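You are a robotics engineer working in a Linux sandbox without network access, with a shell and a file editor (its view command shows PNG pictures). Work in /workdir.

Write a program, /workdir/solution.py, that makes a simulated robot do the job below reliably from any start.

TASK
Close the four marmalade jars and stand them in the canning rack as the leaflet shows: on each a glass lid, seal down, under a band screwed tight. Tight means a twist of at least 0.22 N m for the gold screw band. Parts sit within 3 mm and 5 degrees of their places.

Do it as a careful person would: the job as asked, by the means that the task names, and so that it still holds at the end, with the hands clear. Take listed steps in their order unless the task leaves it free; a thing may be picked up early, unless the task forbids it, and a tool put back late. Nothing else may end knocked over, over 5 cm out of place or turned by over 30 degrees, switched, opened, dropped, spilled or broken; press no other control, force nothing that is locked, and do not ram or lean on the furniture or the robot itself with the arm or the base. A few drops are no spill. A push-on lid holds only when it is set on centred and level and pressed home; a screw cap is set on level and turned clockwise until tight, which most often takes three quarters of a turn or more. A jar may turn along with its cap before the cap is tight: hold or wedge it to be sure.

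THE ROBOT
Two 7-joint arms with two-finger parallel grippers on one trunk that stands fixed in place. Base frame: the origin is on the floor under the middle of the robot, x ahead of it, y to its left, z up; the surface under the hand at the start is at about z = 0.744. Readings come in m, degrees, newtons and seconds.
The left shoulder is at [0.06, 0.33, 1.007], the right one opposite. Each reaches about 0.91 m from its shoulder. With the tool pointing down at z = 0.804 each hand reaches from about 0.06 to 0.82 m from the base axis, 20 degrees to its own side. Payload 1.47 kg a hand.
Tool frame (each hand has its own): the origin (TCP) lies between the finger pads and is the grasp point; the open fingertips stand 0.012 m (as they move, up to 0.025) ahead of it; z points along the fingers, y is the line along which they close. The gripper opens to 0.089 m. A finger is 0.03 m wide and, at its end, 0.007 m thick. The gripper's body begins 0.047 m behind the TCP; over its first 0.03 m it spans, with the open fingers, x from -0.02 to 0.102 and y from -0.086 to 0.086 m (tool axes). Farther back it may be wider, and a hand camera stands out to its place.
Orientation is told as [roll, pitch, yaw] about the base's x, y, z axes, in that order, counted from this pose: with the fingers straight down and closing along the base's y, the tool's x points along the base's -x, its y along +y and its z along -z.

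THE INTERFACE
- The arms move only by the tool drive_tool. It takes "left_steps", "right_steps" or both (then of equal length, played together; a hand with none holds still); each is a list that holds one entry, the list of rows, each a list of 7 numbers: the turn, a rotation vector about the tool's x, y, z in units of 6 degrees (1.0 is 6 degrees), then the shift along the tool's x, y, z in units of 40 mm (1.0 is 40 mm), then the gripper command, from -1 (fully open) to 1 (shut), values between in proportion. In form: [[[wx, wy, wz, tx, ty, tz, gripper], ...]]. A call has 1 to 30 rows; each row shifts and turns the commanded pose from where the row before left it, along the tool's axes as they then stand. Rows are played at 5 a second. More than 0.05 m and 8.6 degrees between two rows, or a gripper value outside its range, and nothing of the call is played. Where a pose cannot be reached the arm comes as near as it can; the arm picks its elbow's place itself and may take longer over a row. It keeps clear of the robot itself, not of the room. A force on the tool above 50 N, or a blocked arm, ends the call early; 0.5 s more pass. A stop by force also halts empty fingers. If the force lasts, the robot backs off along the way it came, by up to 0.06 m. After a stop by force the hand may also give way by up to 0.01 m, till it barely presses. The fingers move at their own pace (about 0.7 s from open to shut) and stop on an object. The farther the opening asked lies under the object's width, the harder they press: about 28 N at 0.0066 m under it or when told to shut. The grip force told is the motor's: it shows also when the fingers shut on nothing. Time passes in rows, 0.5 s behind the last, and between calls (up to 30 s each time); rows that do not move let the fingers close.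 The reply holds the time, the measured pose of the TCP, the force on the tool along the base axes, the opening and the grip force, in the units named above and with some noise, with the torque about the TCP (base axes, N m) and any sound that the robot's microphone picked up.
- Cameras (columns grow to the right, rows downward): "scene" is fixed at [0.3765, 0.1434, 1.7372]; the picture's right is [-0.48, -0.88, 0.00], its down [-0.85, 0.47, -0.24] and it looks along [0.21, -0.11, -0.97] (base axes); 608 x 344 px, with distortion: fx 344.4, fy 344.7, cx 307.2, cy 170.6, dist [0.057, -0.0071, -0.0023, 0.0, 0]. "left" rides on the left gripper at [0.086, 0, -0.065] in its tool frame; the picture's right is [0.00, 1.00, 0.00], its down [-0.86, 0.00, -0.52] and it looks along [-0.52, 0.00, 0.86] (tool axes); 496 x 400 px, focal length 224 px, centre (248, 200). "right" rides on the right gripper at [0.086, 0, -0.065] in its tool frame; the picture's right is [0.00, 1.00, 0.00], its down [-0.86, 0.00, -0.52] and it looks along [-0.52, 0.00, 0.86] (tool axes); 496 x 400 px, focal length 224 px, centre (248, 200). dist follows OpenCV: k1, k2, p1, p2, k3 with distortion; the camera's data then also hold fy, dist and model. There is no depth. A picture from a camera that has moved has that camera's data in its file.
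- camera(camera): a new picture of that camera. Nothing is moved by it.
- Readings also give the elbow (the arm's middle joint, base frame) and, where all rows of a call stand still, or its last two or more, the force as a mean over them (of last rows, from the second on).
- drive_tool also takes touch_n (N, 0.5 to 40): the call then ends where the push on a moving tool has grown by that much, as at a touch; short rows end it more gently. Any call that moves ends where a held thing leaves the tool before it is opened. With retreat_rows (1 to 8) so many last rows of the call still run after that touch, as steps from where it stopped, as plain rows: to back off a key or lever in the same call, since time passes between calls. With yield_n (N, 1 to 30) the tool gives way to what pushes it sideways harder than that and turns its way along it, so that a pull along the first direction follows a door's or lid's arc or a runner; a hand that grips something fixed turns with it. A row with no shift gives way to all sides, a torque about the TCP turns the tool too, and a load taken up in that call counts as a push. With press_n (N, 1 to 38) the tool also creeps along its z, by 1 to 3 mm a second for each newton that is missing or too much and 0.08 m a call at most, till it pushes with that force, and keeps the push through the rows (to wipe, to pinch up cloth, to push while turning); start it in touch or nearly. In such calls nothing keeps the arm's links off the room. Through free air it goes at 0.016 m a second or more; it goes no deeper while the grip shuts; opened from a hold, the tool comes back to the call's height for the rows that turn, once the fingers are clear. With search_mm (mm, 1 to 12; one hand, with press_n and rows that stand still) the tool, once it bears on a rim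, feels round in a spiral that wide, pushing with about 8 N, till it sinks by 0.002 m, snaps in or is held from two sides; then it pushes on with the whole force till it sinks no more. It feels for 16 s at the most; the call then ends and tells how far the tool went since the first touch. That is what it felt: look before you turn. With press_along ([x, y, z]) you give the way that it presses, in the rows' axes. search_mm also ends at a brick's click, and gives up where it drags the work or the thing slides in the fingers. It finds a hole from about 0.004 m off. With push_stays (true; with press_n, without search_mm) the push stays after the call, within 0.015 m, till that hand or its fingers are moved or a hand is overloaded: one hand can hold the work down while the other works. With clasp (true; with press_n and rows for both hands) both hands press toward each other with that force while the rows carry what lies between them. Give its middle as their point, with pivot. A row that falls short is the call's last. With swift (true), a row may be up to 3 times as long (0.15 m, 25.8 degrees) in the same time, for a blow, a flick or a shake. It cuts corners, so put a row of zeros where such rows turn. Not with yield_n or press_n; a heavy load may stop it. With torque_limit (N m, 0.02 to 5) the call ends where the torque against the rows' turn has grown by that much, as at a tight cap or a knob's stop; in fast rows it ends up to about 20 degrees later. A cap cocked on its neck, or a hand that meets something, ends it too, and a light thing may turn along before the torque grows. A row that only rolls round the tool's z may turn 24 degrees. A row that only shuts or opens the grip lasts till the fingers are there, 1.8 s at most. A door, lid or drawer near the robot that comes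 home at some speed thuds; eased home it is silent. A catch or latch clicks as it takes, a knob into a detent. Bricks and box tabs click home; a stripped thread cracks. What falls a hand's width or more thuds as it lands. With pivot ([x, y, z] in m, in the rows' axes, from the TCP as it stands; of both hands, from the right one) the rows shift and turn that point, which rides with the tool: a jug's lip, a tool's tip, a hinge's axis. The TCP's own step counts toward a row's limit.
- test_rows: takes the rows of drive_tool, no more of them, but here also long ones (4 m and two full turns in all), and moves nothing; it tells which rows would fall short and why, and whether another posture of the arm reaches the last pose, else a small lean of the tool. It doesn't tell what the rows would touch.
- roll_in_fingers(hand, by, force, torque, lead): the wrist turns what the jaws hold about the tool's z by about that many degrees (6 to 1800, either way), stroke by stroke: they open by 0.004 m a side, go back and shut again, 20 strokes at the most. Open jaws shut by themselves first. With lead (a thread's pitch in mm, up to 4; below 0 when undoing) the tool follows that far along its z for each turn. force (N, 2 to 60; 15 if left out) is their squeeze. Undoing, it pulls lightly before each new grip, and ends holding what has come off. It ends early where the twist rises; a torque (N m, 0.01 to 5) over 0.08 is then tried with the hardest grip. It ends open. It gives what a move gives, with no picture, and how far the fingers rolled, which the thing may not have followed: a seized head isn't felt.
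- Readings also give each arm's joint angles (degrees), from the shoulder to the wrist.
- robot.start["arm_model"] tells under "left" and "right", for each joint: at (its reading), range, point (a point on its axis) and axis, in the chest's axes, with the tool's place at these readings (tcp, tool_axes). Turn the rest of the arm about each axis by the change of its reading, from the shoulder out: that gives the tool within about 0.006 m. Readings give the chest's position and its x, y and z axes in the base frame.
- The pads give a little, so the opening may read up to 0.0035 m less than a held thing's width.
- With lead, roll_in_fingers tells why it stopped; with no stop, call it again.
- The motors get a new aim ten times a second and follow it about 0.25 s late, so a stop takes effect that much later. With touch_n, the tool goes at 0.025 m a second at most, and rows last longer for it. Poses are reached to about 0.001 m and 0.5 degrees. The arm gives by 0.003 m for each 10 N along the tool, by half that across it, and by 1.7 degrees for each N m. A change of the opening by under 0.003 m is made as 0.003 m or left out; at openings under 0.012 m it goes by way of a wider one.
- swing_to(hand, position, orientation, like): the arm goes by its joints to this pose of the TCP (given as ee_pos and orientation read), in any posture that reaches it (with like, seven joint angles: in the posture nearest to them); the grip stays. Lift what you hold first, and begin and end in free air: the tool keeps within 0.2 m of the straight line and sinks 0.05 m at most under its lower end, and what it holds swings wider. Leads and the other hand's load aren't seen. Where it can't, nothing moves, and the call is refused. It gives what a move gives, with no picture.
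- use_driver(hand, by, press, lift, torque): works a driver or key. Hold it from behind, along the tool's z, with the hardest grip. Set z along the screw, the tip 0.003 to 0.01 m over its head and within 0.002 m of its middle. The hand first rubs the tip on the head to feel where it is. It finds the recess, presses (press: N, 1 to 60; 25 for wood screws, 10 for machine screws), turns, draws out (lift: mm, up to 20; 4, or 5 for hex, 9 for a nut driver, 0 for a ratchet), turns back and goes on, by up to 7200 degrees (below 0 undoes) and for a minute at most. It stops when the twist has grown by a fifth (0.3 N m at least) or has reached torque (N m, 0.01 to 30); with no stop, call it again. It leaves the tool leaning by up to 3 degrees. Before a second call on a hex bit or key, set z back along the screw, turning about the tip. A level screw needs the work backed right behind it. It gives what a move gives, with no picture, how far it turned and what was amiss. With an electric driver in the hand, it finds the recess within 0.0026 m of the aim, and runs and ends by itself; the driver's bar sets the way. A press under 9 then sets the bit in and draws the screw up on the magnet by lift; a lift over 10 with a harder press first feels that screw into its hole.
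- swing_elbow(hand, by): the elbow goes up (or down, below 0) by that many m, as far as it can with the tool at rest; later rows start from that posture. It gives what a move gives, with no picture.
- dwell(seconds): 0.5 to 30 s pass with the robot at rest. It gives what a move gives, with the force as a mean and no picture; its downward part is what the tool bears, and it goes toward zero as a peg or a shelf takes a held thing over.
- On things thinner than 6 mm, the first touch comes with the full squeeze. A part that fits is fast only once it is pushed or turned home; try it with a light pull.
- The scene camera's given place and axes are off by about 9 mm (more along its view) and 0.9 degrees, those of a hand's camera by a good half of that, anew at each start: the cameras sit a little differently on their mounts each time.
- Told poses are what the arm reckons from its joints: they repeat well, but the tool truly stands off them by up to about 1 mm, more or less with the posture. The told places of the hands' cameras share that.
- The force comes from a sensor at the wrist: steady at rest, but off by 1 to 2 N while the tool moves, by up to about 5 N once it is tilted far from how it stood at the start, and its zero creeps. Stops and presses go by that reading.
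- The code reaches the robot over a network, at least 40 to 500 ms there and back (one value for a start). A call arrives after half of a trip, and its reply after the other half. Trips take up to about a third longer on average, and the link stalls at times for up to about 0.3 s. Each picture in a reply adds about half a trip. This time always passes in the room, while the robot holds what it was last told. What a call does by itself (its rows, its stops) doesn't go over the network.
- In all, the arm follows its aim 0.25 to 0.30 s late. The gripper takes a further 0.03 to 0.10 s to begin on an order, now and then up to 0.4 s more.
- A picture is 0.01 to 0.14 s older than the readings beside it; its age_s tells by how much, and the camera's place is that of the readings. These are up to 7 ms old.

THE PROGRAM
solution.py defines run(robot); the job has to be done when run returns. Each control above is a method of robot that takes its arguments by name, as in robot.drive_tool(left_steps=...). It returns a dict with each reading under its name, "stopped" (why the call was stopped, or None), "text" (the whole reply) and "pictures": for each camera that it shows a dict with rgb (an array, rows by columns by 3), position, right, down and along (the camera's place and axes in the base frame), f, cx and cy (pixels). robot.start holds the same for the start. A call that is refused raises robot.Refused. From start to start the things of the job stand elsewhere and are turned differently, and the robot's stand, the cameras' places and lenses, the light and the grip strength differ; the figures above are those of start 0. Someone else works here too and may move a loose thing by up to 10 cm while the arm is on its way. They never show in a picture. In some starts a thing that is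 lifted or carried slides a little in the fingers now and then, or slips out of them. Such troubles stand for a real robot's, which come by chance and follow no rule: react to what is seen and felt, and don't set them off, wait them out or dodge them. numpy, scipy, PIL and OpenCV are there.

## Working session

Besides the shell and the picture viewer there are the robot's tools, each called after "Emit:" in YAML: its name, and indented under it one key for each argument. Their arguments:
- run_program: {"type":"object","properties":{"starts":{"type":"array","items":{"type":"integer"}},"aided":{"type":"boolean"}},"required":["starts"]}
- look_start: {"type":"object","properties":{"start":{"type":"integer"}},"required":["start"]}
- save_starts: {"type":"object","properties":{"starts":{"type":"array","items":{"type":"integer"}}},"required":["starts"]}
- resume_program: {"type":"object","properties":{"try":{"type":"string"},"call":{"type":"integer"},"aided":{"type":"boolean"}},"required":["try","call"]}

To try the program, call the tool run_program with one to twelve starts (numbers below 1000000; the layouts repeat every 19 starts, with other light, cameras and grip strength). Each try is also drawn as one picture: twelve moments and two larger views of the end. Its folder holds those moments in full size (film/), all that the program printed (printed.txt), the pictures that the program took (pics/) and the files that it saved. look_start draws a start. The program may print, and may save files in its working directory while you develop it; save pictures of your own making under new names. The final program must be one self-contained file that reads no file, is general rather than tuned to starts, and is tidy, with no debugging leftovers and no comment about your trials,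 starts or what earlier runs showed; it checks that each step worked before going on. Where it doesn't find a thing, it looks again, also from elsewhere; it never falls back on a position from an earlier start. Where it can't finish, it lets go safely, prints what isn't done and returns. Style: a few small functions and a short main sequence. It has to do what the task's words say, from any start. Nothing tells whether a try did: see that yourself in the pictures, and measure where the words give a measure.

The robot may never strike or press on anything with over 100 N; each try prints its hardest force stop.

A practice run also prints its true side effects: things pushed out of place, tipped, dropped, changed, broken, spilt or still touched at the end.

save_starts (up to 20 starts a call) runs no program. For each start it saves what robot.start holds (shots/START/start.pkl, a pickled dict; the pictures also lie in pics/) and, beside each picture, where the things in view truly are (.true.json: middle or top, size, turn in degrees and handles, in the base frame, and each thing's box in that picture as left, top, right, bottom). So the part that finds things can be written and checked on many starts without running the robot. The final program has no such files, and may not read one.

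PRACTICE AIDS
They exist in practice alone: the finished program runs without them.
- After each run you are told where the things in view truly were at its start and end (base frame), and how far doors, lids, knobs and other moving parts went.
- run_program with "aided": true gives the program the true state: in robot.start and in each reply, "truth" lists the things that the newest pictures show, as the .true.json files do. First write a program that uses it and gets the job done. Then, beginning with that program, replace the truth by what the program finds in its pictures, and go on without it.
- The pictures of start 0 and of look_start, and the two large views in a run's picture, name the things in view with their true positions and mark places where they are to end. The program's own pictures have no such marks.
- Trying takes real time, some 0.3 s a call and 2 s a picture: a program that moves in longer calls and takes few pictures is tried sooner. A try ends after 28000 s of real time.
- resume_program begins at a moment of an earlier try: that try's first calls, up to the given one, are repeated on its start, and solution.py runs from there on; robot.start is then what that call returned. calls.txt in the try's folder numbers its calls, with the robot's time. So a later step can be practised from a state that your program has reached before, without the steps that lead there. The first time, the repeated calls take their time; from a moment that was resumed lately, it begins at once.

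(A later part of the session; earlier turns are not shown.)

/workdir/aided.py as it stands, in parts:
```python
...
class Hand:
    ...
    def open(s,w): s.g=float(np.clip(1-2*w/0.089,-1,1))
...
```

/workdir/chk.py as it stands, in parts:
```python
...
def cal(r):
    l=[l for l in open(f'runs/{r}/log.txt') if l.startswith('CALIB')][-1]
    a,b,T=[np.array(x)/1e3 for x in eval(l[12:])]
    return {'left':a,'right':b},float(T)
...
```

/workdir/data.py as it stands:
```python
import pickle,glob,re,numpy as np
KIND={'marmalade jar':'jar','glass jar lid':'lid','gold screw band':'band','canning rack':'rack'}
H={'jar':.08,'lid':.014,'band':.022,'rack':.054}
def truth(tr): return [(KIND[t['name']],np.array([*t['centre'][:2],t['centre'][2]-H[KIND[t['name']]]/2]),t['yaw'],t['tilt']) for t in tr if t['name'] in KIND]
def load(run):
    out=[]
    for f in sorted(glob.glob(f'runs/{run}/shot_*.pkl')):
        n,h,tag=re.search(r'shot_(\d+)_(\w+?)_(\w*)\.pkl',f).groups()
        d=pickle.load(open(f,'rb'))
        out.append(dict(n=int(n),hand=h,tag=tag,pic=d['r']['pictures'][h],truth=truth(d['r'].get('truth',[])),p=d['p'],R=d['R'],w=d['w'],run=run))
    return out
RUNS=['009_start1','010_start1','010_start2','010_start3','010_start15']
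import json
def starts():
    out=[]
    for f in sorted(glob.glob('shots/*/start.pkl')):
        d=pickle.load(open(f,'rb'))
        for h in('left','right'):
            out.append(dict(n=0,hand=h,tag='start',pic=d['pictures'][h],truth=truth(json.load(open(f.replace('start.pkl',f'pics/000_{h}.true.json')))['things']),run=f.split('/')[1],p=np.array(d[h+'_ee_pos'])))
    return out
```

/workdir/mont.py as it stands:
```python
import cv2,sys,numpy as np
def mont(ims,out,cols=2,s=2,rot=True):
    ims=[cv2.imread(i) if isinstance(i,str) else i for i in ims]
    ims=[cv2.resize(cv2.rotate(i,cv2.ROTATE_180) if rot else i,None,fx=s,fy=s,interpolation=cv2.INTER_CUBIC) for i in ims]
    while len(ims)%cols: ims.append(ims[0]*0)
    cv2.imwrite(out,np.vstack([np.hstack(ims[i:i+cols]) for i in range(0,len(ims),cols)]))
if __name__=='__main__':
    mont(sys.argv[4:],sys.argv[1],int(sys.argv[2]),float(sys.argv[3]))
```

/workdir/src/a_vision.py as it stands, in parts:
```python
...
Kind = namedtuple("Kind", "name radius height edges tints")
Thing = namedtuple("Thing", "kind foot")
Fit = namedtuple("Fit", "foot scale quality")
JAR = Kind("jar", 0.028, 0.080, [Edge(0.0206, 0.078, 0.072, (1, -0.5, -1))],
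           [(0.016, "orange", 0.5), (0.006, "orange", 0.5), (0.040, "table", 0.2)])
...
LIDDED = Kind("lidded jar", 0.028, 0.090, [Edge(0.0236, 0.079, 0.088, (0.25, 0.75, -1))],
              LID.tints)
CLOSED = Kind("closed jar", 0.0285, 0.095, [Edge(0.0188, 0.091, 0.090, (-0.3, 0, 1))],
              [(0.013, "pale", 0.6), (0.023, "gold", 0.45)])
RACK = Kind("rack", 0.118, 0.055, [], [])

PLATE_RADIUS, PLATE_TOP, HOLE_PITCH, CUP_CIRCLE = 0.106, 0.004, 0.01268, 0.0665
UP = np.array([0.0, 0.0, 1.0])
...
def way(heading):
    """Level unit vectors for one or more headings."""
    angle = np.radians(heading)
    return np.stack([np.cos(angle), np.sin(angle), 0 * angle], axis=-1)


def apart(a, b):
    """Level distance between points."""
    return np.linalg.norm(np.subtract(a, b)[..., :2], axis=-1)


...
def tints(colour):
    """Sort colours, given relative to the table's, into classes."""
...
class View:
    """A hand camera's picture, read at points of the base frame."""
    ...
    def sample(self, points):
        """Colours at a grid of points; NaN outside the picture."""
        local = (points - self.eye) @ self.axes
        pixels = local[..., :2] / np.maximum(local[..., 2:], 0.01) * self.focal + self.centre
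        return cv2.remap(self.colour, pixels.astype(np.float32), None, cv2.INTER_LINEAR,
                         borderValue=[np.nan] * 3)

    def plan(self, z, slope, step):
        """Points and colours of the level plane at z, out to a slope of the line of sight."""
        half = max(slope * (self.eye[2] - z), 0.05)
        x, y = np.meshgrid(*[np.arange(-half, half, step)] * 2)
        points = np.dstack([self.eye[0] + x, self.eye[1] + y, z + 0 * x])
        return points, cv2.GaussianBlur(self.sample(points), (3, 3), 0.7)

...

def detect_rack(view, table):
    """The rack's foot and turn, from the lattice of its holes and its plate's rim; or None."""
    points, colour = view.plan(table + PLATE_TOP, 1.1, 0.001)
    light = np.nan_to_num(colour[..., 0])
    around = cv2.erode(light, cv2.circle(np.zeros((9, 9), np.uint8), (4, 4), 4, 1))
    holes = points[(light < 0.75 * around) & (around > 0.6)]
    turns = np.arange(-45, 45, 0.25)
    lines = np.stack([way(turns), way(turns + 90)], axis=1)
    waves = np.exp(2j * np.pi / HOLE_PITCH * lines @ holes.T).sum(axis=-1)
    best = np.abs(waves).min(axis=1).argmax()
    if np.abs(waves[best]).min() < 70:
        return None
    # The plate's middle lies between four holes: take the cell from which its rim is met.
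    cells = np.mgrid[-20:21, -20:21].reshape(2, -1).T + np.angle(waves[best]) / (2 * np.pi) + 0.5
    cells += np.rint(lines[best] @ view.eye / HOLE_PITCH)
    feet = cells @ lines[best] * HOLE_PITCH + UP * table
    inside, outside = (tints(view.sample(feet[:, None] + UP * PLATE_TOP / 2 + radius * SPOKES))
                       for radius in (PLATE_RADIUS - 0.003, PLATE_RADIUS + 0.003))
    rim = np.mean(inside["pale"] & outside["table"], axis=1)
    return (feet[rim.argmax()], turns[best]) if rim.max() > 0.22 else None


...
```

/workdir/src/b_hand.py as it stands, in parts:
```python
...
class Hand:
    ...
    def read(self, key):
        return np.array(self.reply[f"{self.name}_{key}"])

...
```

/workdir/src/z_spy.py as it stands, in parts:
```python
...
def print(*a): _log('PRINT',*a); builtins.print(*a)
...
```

```bash
cd /workdir && ls runs/016_start17 | grep -E "shot_0(39|4[0-2])"; ls runs/016_start16 | grep shot | tail -32 | head -12; ls runs/016_start11 | grep shot | sed -n 42,50p; python3 - <<'E'
import glob,pickle
from mont import mont
ims=[]
for run,n in (('17',39),('17',40),('16',int(sorted(glob.glob('runs/016_start16/shot*'))[-1].split('shot_')[1][:3])),('11',46),('11',45),('16',int(sorted(glob.glob('runs/016_start16/shot*'))[-2].split('shot_')[1][:3]))):
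    d=pickle.load(open(glob.glob(f'runs/016_start{run}/shot_{n:03d}*')[0],'rb'))
    ims.append(list(d['r']['pictures'].values())[0]['rgb'][...,::-1].copy())
mont(ims,'v/a.png',3,1.1)
E
cat chk.py; grep -h "^l.*hold_jar.move" runs/016*/log.txt | sed -E 's/.* F (.*) w .*/\1/' | awk 'NR%4==1' | tr '\n' ';'
```

```text
shot_039_right_tighten_holdjar_confirm_look.pkl
shot_040_left_tighten_holdjar_currentjar_search_look.pkl
shot_041_right_tighten_holdjar_currentjar_search_look.pkl
shot_042_right_tighten_holdjar_confirm_look.pkl
shot_077_left_fetchjar_search_look.pkl
shot_078_right_fetchjar_search_look.pkl
shot_079_left_fetchjar_search_look.pkl
shot_080_right_fetchjar_search_look.pkl
shot_081_right_fetchjar_movetoworkspot_pick_confirm_look.pkl
shot_082_left_fetchjar_search_look.pkl
shot_083_right_fetchjar_search_look.pkl
shot_084_left_fetchjar_search_look.pkl
shot_085_right_fetchjar_search_look.pkl
shot_086_left_fetchjar_search_look.pkl
shot_087_right_fetchjar_search_look.pkl
shot_088_left_fetchjar_search_look.pkl
shot_042_right_tighten_take.pkl
shot_043_right_standinrack_findrack.pkl
shot_044_left_standinrack_currentjar_search_look.pkl
shot_045_right_standinrack_currentjar_search_look.pkl
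shot_046_left_standinrack_currentjar_search_look.pkl
shot_047_right_standinrack_currentjar_search_look.pkl
shot_048_left_standinrack_currentjar_search_look.pkl
shot_049_right_standinrack_currentjar_search_look.pkl
shot_050_left_standinrack_currentjar_search_look.pkl
import sys,time; sys.path.insert(0,'src')
from data import *
from a_vision import *
import collections
from numpy import array
np.set_printoptions(precision=3,suppress=True,linewidth=200)
KS=(JAR,LID,BAND,LIDDED,CLOSED)
def standing(s,T):
    out=[]
    for k,p,_,_ in s['truth']:
        if k=='rack' or p[2]>T+.007: continue
        n=len([t for t in s['truth'] if apart(t[1],p)<.005 and t[1][2]<T+.09])
        out.append(({'lid':LID,'band':BAND}.get(k) or [JAR,LIDDED,CLOSED][n-1],p))
    return out
def cal(r):
    l=[l for l in open(f'runs/{r}/log.txt') if l.startswith('CALIB')][-1]
    a,b,T=[np.array(x)/1e3 for x in eval(l[12:])]
    return {'left':a,'right':b},float(T)
if __name__=='__main__':
  D=collections.defaultdict(list)
  for r in [g[5:] for a in sys.argv[1:] for g in sorted(glob.glob(f'runs/{a}*'))]:
    S=load(r); M,T=cal(r)
    for s in S:
        if 'take' in s['tag']: continue
        v=View(s['pic'],M[s['hand']]); tr=standing(s,T)
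        for k in KS:
            F=detect(v,k,T)
            for f in F:
                c=[p for kk,p in tr if kk is k and apart(p,f.foot)<.007]
                if not c: print(r,'FALSE',s['n'],s['tag'],k.name,f.foot,array(f[1:]),array([v.share(Thing(k,f.foot),a*f.scale,b) for a,b,_ in k.tints]))
                elif 'confirm' in s['tag'] and apart(f.foot,s['p'])<(.09 if k.height>.05 else .02): D[s['tag'],k.name].append([apart(c[0],f.foot)*1e3,f.scale,f.quality,*[v.share(Thing(k,f.foot),a*f.scale,b) for a,b,_ in k.tints]])
  np.set_printoptions(precision=2)
  for k,a in sorted(D.items()): print(k,len(a),*np.percentile(a,[0,50,100],axis=0).T)
[0.0, 0.1, 0.1] Tz 0.01 0.02;[-0.3, -1.4, -0.1] Tz 0.02 0.06;[-0.2, 0.0, 0.1] Tz 0.02 0.03;[0.4, 0.6, -0.7] Tz -0.06 -0.01;[0.1, 1.1, 0.9] Tz 0.0 0.09;[0.2, -0.4, 0.1] Tz -0.06 -0.09;[-0.4, 0.4, -0.2] Tz -0.03 -0.02;[0.4, 0.0, -0.8] Tz -0.05 0.0;[-1.5, -0.7, 0.5] Tz 0.18 0.03;[-0.3, 1.0, 0.9] Tz 0.02 0.06;[-0.8, -0.1, 0.1] Tz 0.08 0.0;[-0.3, -0.2, -1.2] Tz 0.02 -0.01;
```

View /workdir/v/a.png

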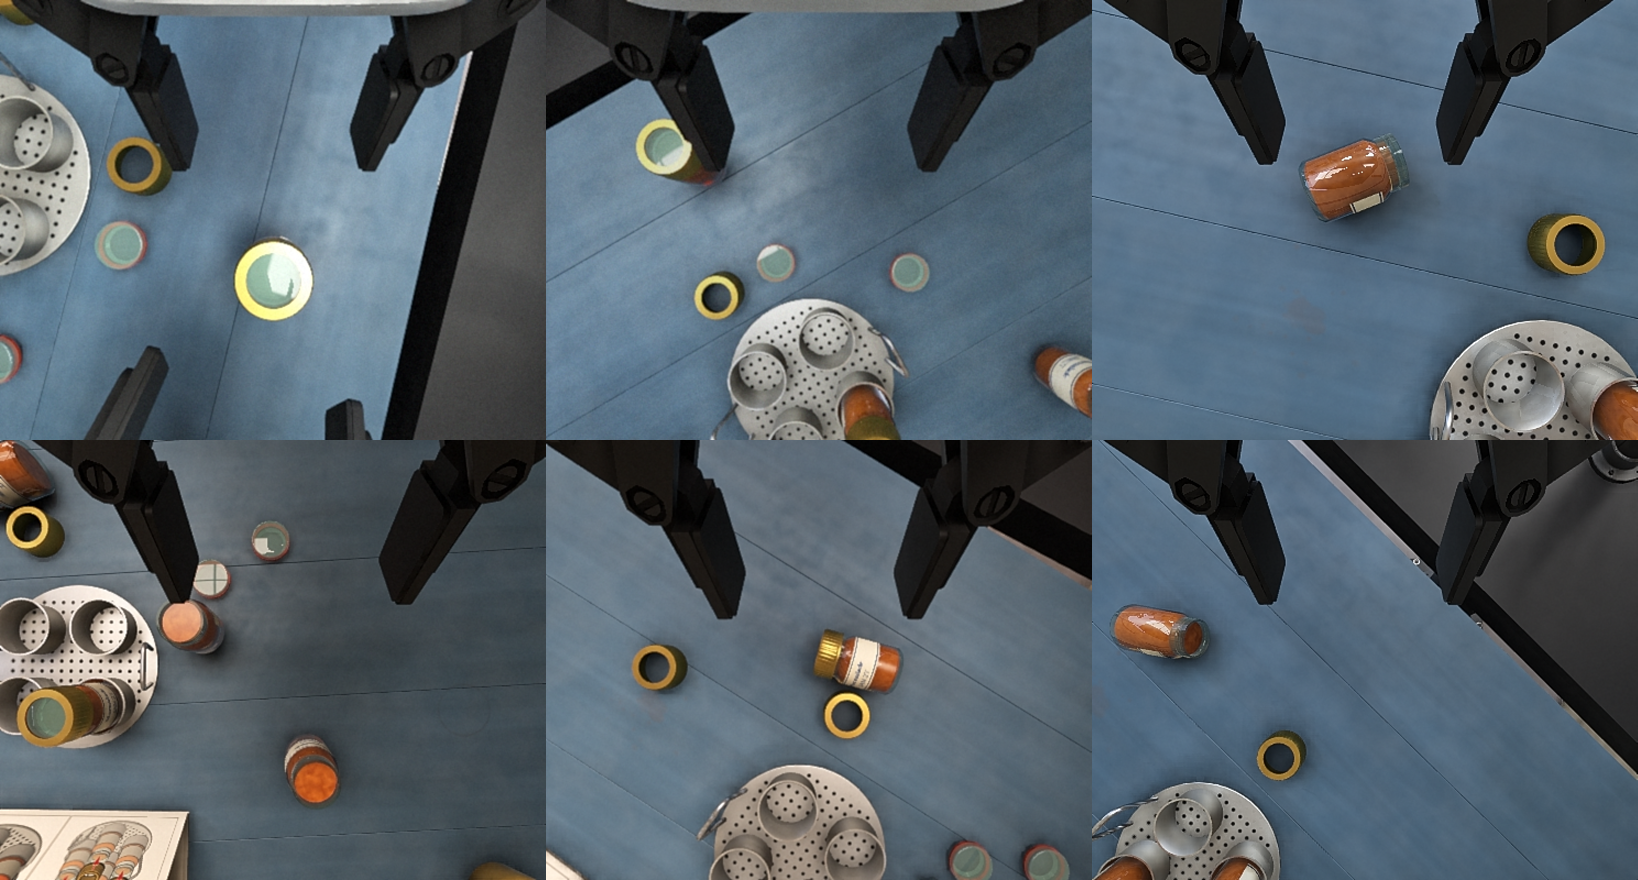

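```bash
cd /workdir && export OMP_NUM_THREADS=1; cat data.py; cat > t1.py <<'E'
from chk import *
from mont import mont
ims=[]
for r in ('016_start11','016_start16'):
    S=load(r); M,T=cal(r); n=0; seen=set()
    for s in S:
        for k,p,yaw,tilt in s['truth']:
            if k=='jar' and tilt>60:
                v=View(s['pic'],M[s['hand']]); key=tuple(np.round(v.eye,1))
                sl=apart(v.eye,p)/(v.eye[2]-T-.028)
                if key in seen or sl>0.9: continue
                seen.add(key); print(r,s['n'],s['tag'],p,yaw,tilt,round(sl,2),v.eye[2]-T)
                x,y=np.meshgrid(*[np.arange(-.07,.07,.0005)]*2); c=v.sample(np.dstack([p[0]+x,p[1]+y,T+.028+0*x])); t=tints(c)
                m=np.zeros(c.shape,np.uint8)
                for name,col in (('table',(255,0,0)),('pale',(255,255,255)),('gold',(0,255,255)),('orange',(0,100,255))): m[t[name]]=col
                ims.append(np.vstack([np.clip(np.nan_to_num(c)[...,::-1]*[130,110,85],0,255).astype(np.uint8),m]))
mont(ims[:6],'v/a.png',6,1)
E
python3 t1.py
```

```text
import pickle,glob,re,numpy as np
KIND={'marmalade jar':'jar','glass jar lid':'lid','gold screw band':'band','canning rack':'rack'}
H={'jar':.08,'lid':.014,'band':.022,'rack':.054}
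def truth(tr): return [(KIND[t['name']],np.array([*t['centre'][:2],t['centre'][2]-H[KIND[t['name']]]/2]),t['yaw'],t['tilt']) for t in tr if t['name'] in KIND]
def load(run):
    out=[]
    for f in sorted(glob.glob(f'runs/{run}/shot_*.pkl')):
        n,h,tag=re.search(r'shot_(\d+)_(\w+?)_(\w*)\.pkl',f).groups()
        d=pickle.load(open(f,'rb'))
        out.append(dict(n=int(n),hand=h,tag=tag,pic=d['r']['pictures'][h],truth=truth(d['r'].get('truth',[])),p=d['p'],R=d['R'],w=d['w'],run=run))
    return out
RUNS=['009_start1','010_start1','010_start2','010_start3','010_start15']
import json
def starts():
    out=[]
    for f in sorted(glob.glob('shots/*/start.pkl')):
        d=pickle.load(open(f,'rb'))
        for h in('left','right'):
            out.append(dict(n=0,hand=h,tag='start',pic=d['pictures'][h],truth=truth(json.load(open(f.replace('start.pkl',f'pics/000_{h}.true.json')))['things']),run=f.split('/')[1],p=np.array(d[h+'_ee_pos'])))
    return out
016_start11 43 standinrack_findrack [ 0.455 -0.06   0.734] -167.0 90 0.83 0.27491111
016_start11 44 standinrack_currentjar_search_look [ 0.455 -0.06   0.734] -167.0 90 0.54 0.31857755
016_start11 45 standinrack_currentjar_search_look [ 0.455 -0.06   0.734] -167.0 90 0.16 0.31342101999999994
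016_start11 50 standinrack_currentjar_search_look [ 0.455 -0.06   0.734] -167.0 90 0.53 0.31812969999999996
016_start11 51 standinrack_currentjar_search_look [ 0.455 -0.06   0.734] -167.0 90 0.41 0.31531367
016_start11 52 standinrack_currentjar_search_look [ 0.455 -0.06   0.734] -167.0 90 0.73 0.31814531999999984
016_start11 53 standinrack_currentjar_search_look [ 0.455 -0.06   0.734] -167.0 90 0.58 0.31591446
016_start16 42 putonband_setonjar_pick_confirm_look [ 0.473 -0.253  0.733] -145.0 90 0.63 0.20205101000000003
016_start16 55 putonband_setonjar_pick_confirm_look [ 0.473 -0.253  0.733] -145.0 90 0.43 0.20196941999999996
016_start16 65 fetchjar_search_look [ 0.489 -0.237  0.734] -145.0 90 0.48 0.32397600000000004
016_start16 67 fetchjar_search_look [ 0.489 -0.237  0.734] -145.0 90 0.8 0.32465553999999996
016_start16 69 fetchjar_search_look [ 0.489 -0.237  0.734] -145.0 90 0.38 0.3240504099999999
016_start16 71 fetchjar_search_look [ 0.489 -0.237  0.734] -145.0 90 0.81 0.32520212000000015
016_start16 72 fetchjar_movetoworkspot_pick_confirm_look [ 0.489 -0.237  0.734] -145.0 90 0.17 0.23967463999999994
```

View /workdir/v/a.png

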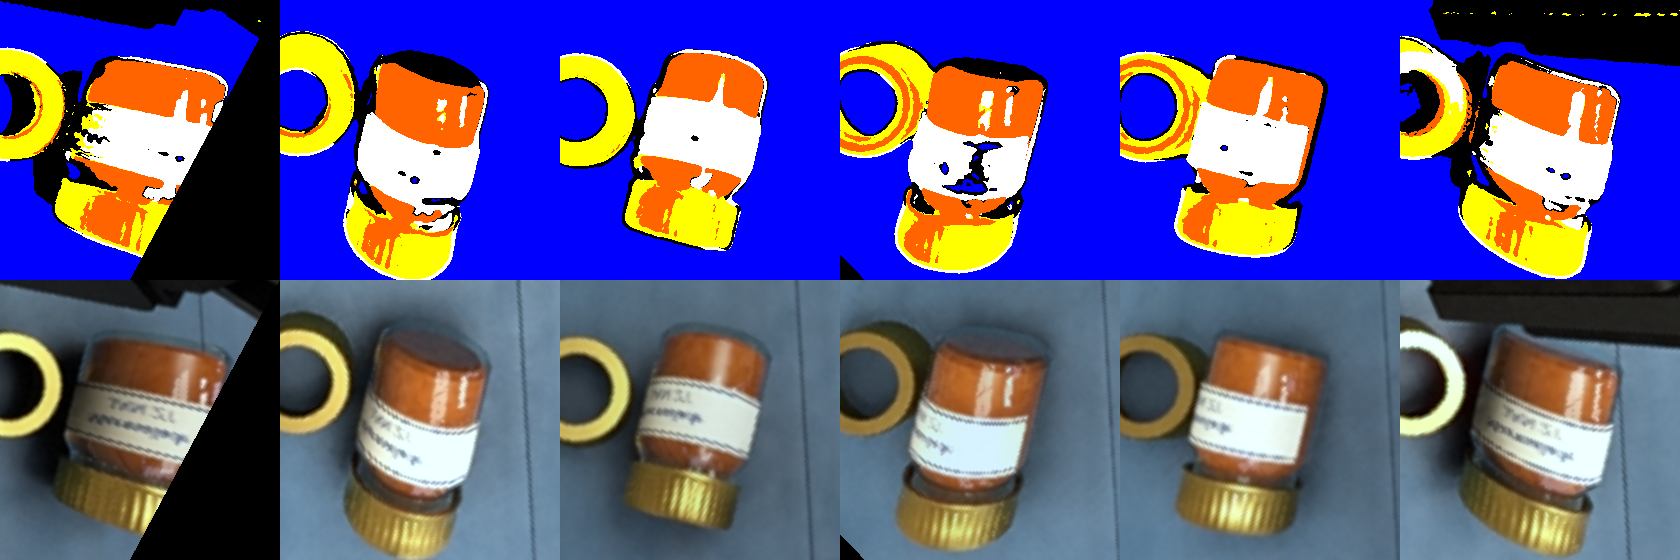

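```bash
cd /workdir && export OMP_NUM_THREADS=1; sed -i 's/ims\[:6\]/ims[-6:]/' t1.py; python3 t1.py >/dev/null; python3 -c "
import pickle;d=pickle.load(open('shots/0/start.pkl','rb'));m=d['arm_model']['left'];print([ (j['range']) for j in (m['joints'] if 'joints' in m else m)])"
```

```text
Traceback (most recent call last):
  File "<string>", line 2, in <module>
    import pickle;d=pickle.load(open('shots/0/start.pkl','rb'));m=d['arm_model']['left'];print([ (j['range']) for j in (m['joints'] if 'joints' in m else m)])
                                                                                                  ~^^^^^^^^^
TypeError: string indices must be integers, not 'str'
```

View /workdir/v/a.png

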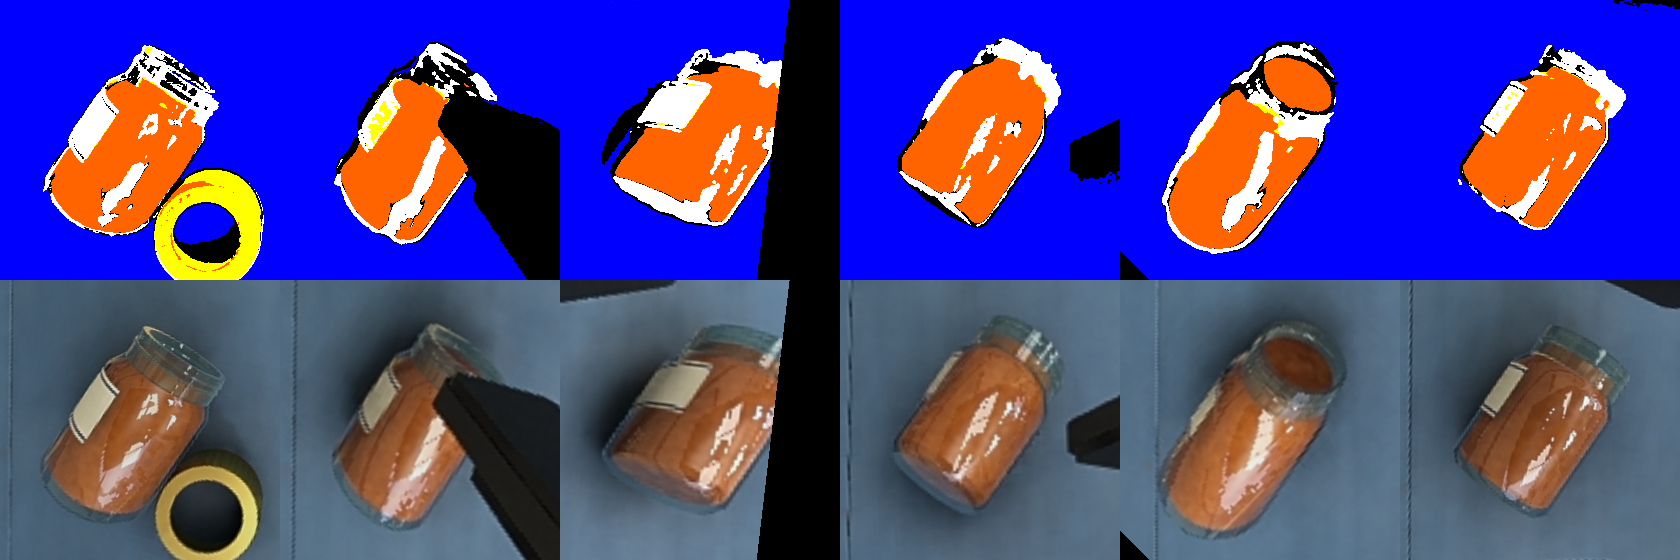

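```bash
cd /workdir && export OMP_NUM_THREADS=1; sed -i "s/for k,p,_,_ in s\['truth'\]:\n        if k=='rack'//" chk.py; python3 - <<'E'
s=open('chk.py').read()
s=s.replace("for k,p,_,_ in s['truth']:\n        if k=='rack' or p[2]>T+.007: continue","for k,p,_,tilt in s['truth']:\n        if k=='rack' or p[2]>T+.007 or tilt>20: continue")
open('chk.py','w').write(s)
E
(timeout 560 python3 chk.py 016_start1 > /tmp/a.txt &  timeout 560 python3 chk.py 016_start[029] 013_start[4-8] > /tmp/b.txt; wait); cat /tmp/a.txt /tmp/b.txt | cut -c1-190 | grep -c FALSE;  cat /tmp/a.txt /tmp/b.txt | grep FALSE | sed -E 's/FALSE //; s/ [a-z]+_[a-z_]+ / /' | awk '{k=$1 $3 substr($5,1,5) substr($4,1,5); if(!(k in s)){s[k]=1; print}}' | head -40; grep -v FALSE /tmp/a.txt | sed -E 's/_confirm_look//'
```

```text
27
016_start10 43 lidded jar [ 0.718 -0.071  0.737] [1.091 0.667] [0.833 1.    0.6  ]
016_start11 52 lidded jar [0.753 0.027 0.747] [1.068 0.667] [1.   1.   0.55]
016_start11 57 jar [ 0.452 -0.021  0.747] [1.009 0.667] [0.7  1.   0.65]
016_start11 57 lidded jar [ 0.46  -0.035  0.747] [1.017 0.667] [0.617 0.617 0.35 ]
016_start11 70 jar [ 0.451 -0.02   0.747] [0.962 0.683] [0.717 0.917 0.667]
016_start16 71 jar [ 0.484 -0.233  0.744] [1.094 0.733] [0.883 0.767 0.75 ]
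016_start16 89 jar [ 0.485 -0.233  0.744] [1.059 0.717] [0.9   0.8   0.767]
016_start17 41 lidded jar [0.343 0.005 0.738] [1.037 0.667] [1.    1.    0.733]
016_start0 30 lidded jar [0.355 0.001 0.744] [1.083 0.667] [1.  1.  0.6]
016_start0 66 lid [ 0.374 -0.025  0.744] [1.014 0.817] [1.    1.    0.333]
016_start2 56 lidded jar [ 0.743 -0.045  0.732] [1.096 0.667] [0.717 1.    0.6  ]
016_start9 33 jar [0.7   0.308 0.745] [1.078 0.667] [0.833 0.733 0.5  ]
013_start4 43 lidded jar [0.706 0.032 0.742] [1.096 0.667] [0.683 1.    0.6  ]
013_start6 46 lidded jar [ 0.754 -0.099  0.748] [1.099 0.7  ] [0.767 1.    0.567]
013_start7 30 lidded jar [0.751 0.04  0.749] [1.097 0.683] [0.617 1.    0.617]
013_start8 76 lidded jar [ 0.759 -0.034  0.735] [1.096 0.667] [0.667 1.    0.633]
('fetchjar_movetoworkspot_pick', 'jar') 33 [0.28 1.07 2.85] [1.   1.01 1.08] [0.87 0.98 1.  ] [1. 1. 1.] [1. 1. 1.] [0.87 1.   1.  ]
('putonband_setonjar', 'lidded jar') 31 [0.27 1.04 2.42] [0.99 1.   1.01] [0.72 0.82 0.95] [1. 1. 1.] [1. 1. 1.] [1. 1. 1.]
('putonband_setonjar_pick', 'band') 35 [0.07 0.74 1.84] [0.99 1.   1.01] [0.99 1.   1.  ] [1. 1. 1.] [0.8 1.  1. ]
('putonlid_setonjar', 'jar') 31 [0.07 0.61 1.33] [1.   1.01 1.06] [0.82 0.93 1.  ] [0.9 1.  1. ] [1. 1. 1.] [0.93 1.   1.  ]
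('putonlid_setonjar_pick', 'lid') 32 [0.24 0.72 1.42] [0.98 1.   1.01] [0.92 0.98 1.  ] [1. 1. 1.] [1. 1. 1.] [1. 1. 1.]
('tighten_holdjar', 'closed jar') 61 [0.04 0.85 1.86] [0.93 0.96 1.  ] [0.68 0.95 1.  ] [1. 1. 1.] [0.57 1.   1.  ]
```

```bash
cd /workdir && export OMP_NUM_THREADS=1; cp -r src src_v1; python3 - <<'E'
p='src/a_vision.py'; s=open(p).read()
s=s.replace('''Thing = namedtuple("Thing", "kind foot")''','''Thing = namedtuple("Thing", "kind foot heading", defaults=[0])''')
s=s.replace('''RACK = Kind("rack", 0.118, 0.055, [], [])
''','''FALLEN = Kind("fallen jar", 0.05, 0.095, [], [])
RACK = Kind("rack", 0.118, 0.055, [], [])
JARS = (JAR, LIDDED, CLOSED, FALLEN)
''')
s=s.replace('''def detect_rack(view, table):
    """The rack's foot and turn, from''','''def detect_fallen(view, table):
    """A list of the jar that lies on its side below the camera, if any, headed as its neck is."""
    points, colour = view.plan(table + JAR.radius, 0.6, 0.002)
    bare, orange = tints(colour)["table"], tints(colour)["orange"]
    other = ~bare & (colour[..., 1] > 0.4)
    grid = np.dstack(np.meshgrid(*[np.arange(-0.062, 0.063, 0.002)] * 2, 0))
    finds = []
    for heading in range(0, 360, 5):
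        along, beside = grid @ way(heading) + 0.048, np.abs(grid @ way(heading + 90))
        zones = ((orange, (along > 0.005) & (along < 0.027) & (beside < 0.024)),
                 (orange | other, (along > 0.027) & (along < 0.060) & (beside < 0.026)),
                 (other & ~orange, (along > 0.070) & (along < 0.080) & (beside < 0.024)),
                 (bare, (along > -0.008) & (along < 0.085) & (beside > 0.028) & (beside < 0.034)),
                 (bare, (along > -0.008) & (along < 0) & (beside < 0.028)))
        score = np.prod([cv2.filter2D(np.float32(mask), -1, zone / zone.sum())
                         for mask, zone in zones], axis=0)
        finds.append((score.max(), heading, points.reshape(-1, 3)[score.argmax()]))
    score, heading, middle = max(finds)
    global DBG; DBG=(score,max(f[0] for f in finds if 40<(f[1]-heading)%360<320))
    return [Thing(FALLEN, middle - UP * JAR.radius, heading)] if score > 0.05 else []


def detect_rack(view, table):
    """The rack, from''')
s=s.replace("return (feet[rim.argmax()], turns[best]) if","return Thing(RACK, feet[rim.argmax()], turns[best]) if")
open(p,'w').write(s)
E
cat > t2.py <<'E'
from chk import *
import a_vision as A
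for r in [g[5:] for a in sys.argv[1:] for g in sorted(glob.glob(f'runs/{a}*'))]:
    S=load(r); M,T=cal(r); seen=set()
    for s in S:
        if not s['tag'].endswith('look'): continue
        v=View(s['pic'],M[s['hand']]); lying=[(p,yaw) for k,p,yaw,tilt in s['truth'] if k=='jar' and tilt>60]
        key=(*np.round(v.eye*30),len(lying))
        if key in seen: continue
        seen.add(key); t0=time.time(); F=detect_fallen(v,T)
        for p,yaw in lying:
            sl=apart(v.eye,p)/(v.eye[2]-T-.028)
            if sl<.65: print(r,s['n'],'TRUE slope',round(sl,2),array(A.DBG),[(f.heading,np.round((f.foot-p)@way(array([f.heading,f.heading+90])).T*1e3)) for f in F])
        for f in F:
            if A.DBG[0]>.12 and not any(apart(p,f.foot)<.03 for p,_ in lying): print(r,s['n'],'false',round(apart(v.eye,f.foot)/(v.eye[2]-T-.028),2),array(A.DBG),min([(round(float(apart(p,f.foot)),3),k) for k,p,_,_ in s['truth']],default=None))
print(time.time()-t0)
E
python3 t2.py 016_start11 016_start16 016_start0
```

```text
016_start11 16 false 0.43 [0.573 0.244] (0.004, 'jar')
016_start11 17 false 0.22 [0.252 0.218] (0.001, 'jar')
016_start11 18 false 0.18 [0.216 0.193] (0.002, 'jar')
016_start11 22 false 0.2 [0.231 0.208] (0.003, 'jar')
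016_start11 31 false 0.65 [0.278 0.199] (0.008, 'jar')
016_start11 32 false 0.18 [0.207 0.162] (0.002, 'jar')
016_start11 44 TRUE slope 0.54 [0.378 0.355] [(275, array([ 5., -3.]))]
016_start11 45 TRUE slope 0.16 [0.466 0.227] [(285, array([ 3., -1.]))]
016_start11 46 false 0.42 [0.626 0.243] (0.004, 'jar')
016_start11 50 TRUE slope 0.53 [0.256 0.254] [(285, array([ 3., -0.]))]
016_start11 51 TRUE slope 0.41 [0.396 0.244] [(285, array([ 8., -1.]))]
016_start11 52 false 0.33 [0.457 0.201] (0.001, 'jar')
016_start11 53 TRUE slope 0.58 [0.086 0.059] [(25, array([-13., -27.]))]
016_start11 54 false 0.29 [0.396 0.214] (0.003, 'jar')
016_start11 90 TRUE slope 0.4 [0.356 0.251] [(285, array([ 8., -1.]))]
016_start16 16 false 0.19 [0.223 0.138] (0.002, 'jar')
016_start16 17 false 0.28 [0.361 0.28 ] (0.001, 'jar')
016_start16 18 false 0.16 [0.177 0.169] (0.004, 'jar')
016_start16 22 false 0.15 [0.197 0.155] (0.004, 'jar')
016_start16 31 false 0.21 [0.221 0.165] (0.003, 'jar')
016_start16 33 false 0.15 [0.233 0.163] (0.002, 'jar')
016_start16 40 false 0.14 [0.175 0.147] (0.003, 'jar')
016_start16 42 TRUE slope 0.63 [0.182 0.093] [(145, array([ 5., -9.]))]
016_start16 50 false 0.2 [0.216 0.2  ] (0.0, 'jar')
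016_start16 55 TRUE slope 0.43 [0.197 0.131] [(245, array([ 13., -13.]))]
016_start16 65 TRUE slope 0.48 [0.114 0.066] [(140, array([ 1., -9.]))]
016_start16 69 TRUE slope 0.38 [0.325 0.153] [(125, array([ 9., -1.]))]
016_start16 72 TRUE slope 0.17 [0.463 0.163] [(125, array([7., 1.]))]
016_start16 81 TRUE slope 0.19 [0.449 0.147] [(125, array([7., 2.]))]
016_start0 16 false 0.4 [0.315 0.189] (0.001, 'jar')
016_start0 17 false 0.24 [0.3   0.132] (0.0, 'jar')
016_start0 18 false 0.28 [0.337 0.237] (0.002, 'jar')
016_start0 20 false 0.47 [0.244 0.088] (0.005, 'jar')
016_start0 22 false 0.24 [0.198 0.165] (0.014, 'jar')
016_start0 23 false 0.54 [0.241 0.123] (0.019, 'jar')
016_start0 26 false 0.2 [0.138 0.109] (0.007, 'lid')
016_start0 36 false 0.19 [0.14  0.121] (0.006, 'jar')
016_start0 40 false 0.24 [0.208 0.151] (0.014, 'jar')
016_start0 44 false 0.21 [0.125 0.11 ] (0.01, 'lid')
016_start0 49 false 0.22 [0.217 0.193] (0.006, 'jar')
016_start0 62 false 0.17 [0.174 0.155] (0.003, 'jar')
016_start0 69 false 0.17 [0.178 0.148] (0.003, 'jar')
016_start0 75 false 0.18 [0.134 0.103] (0.009, 'band')
0.3530399799346924
```

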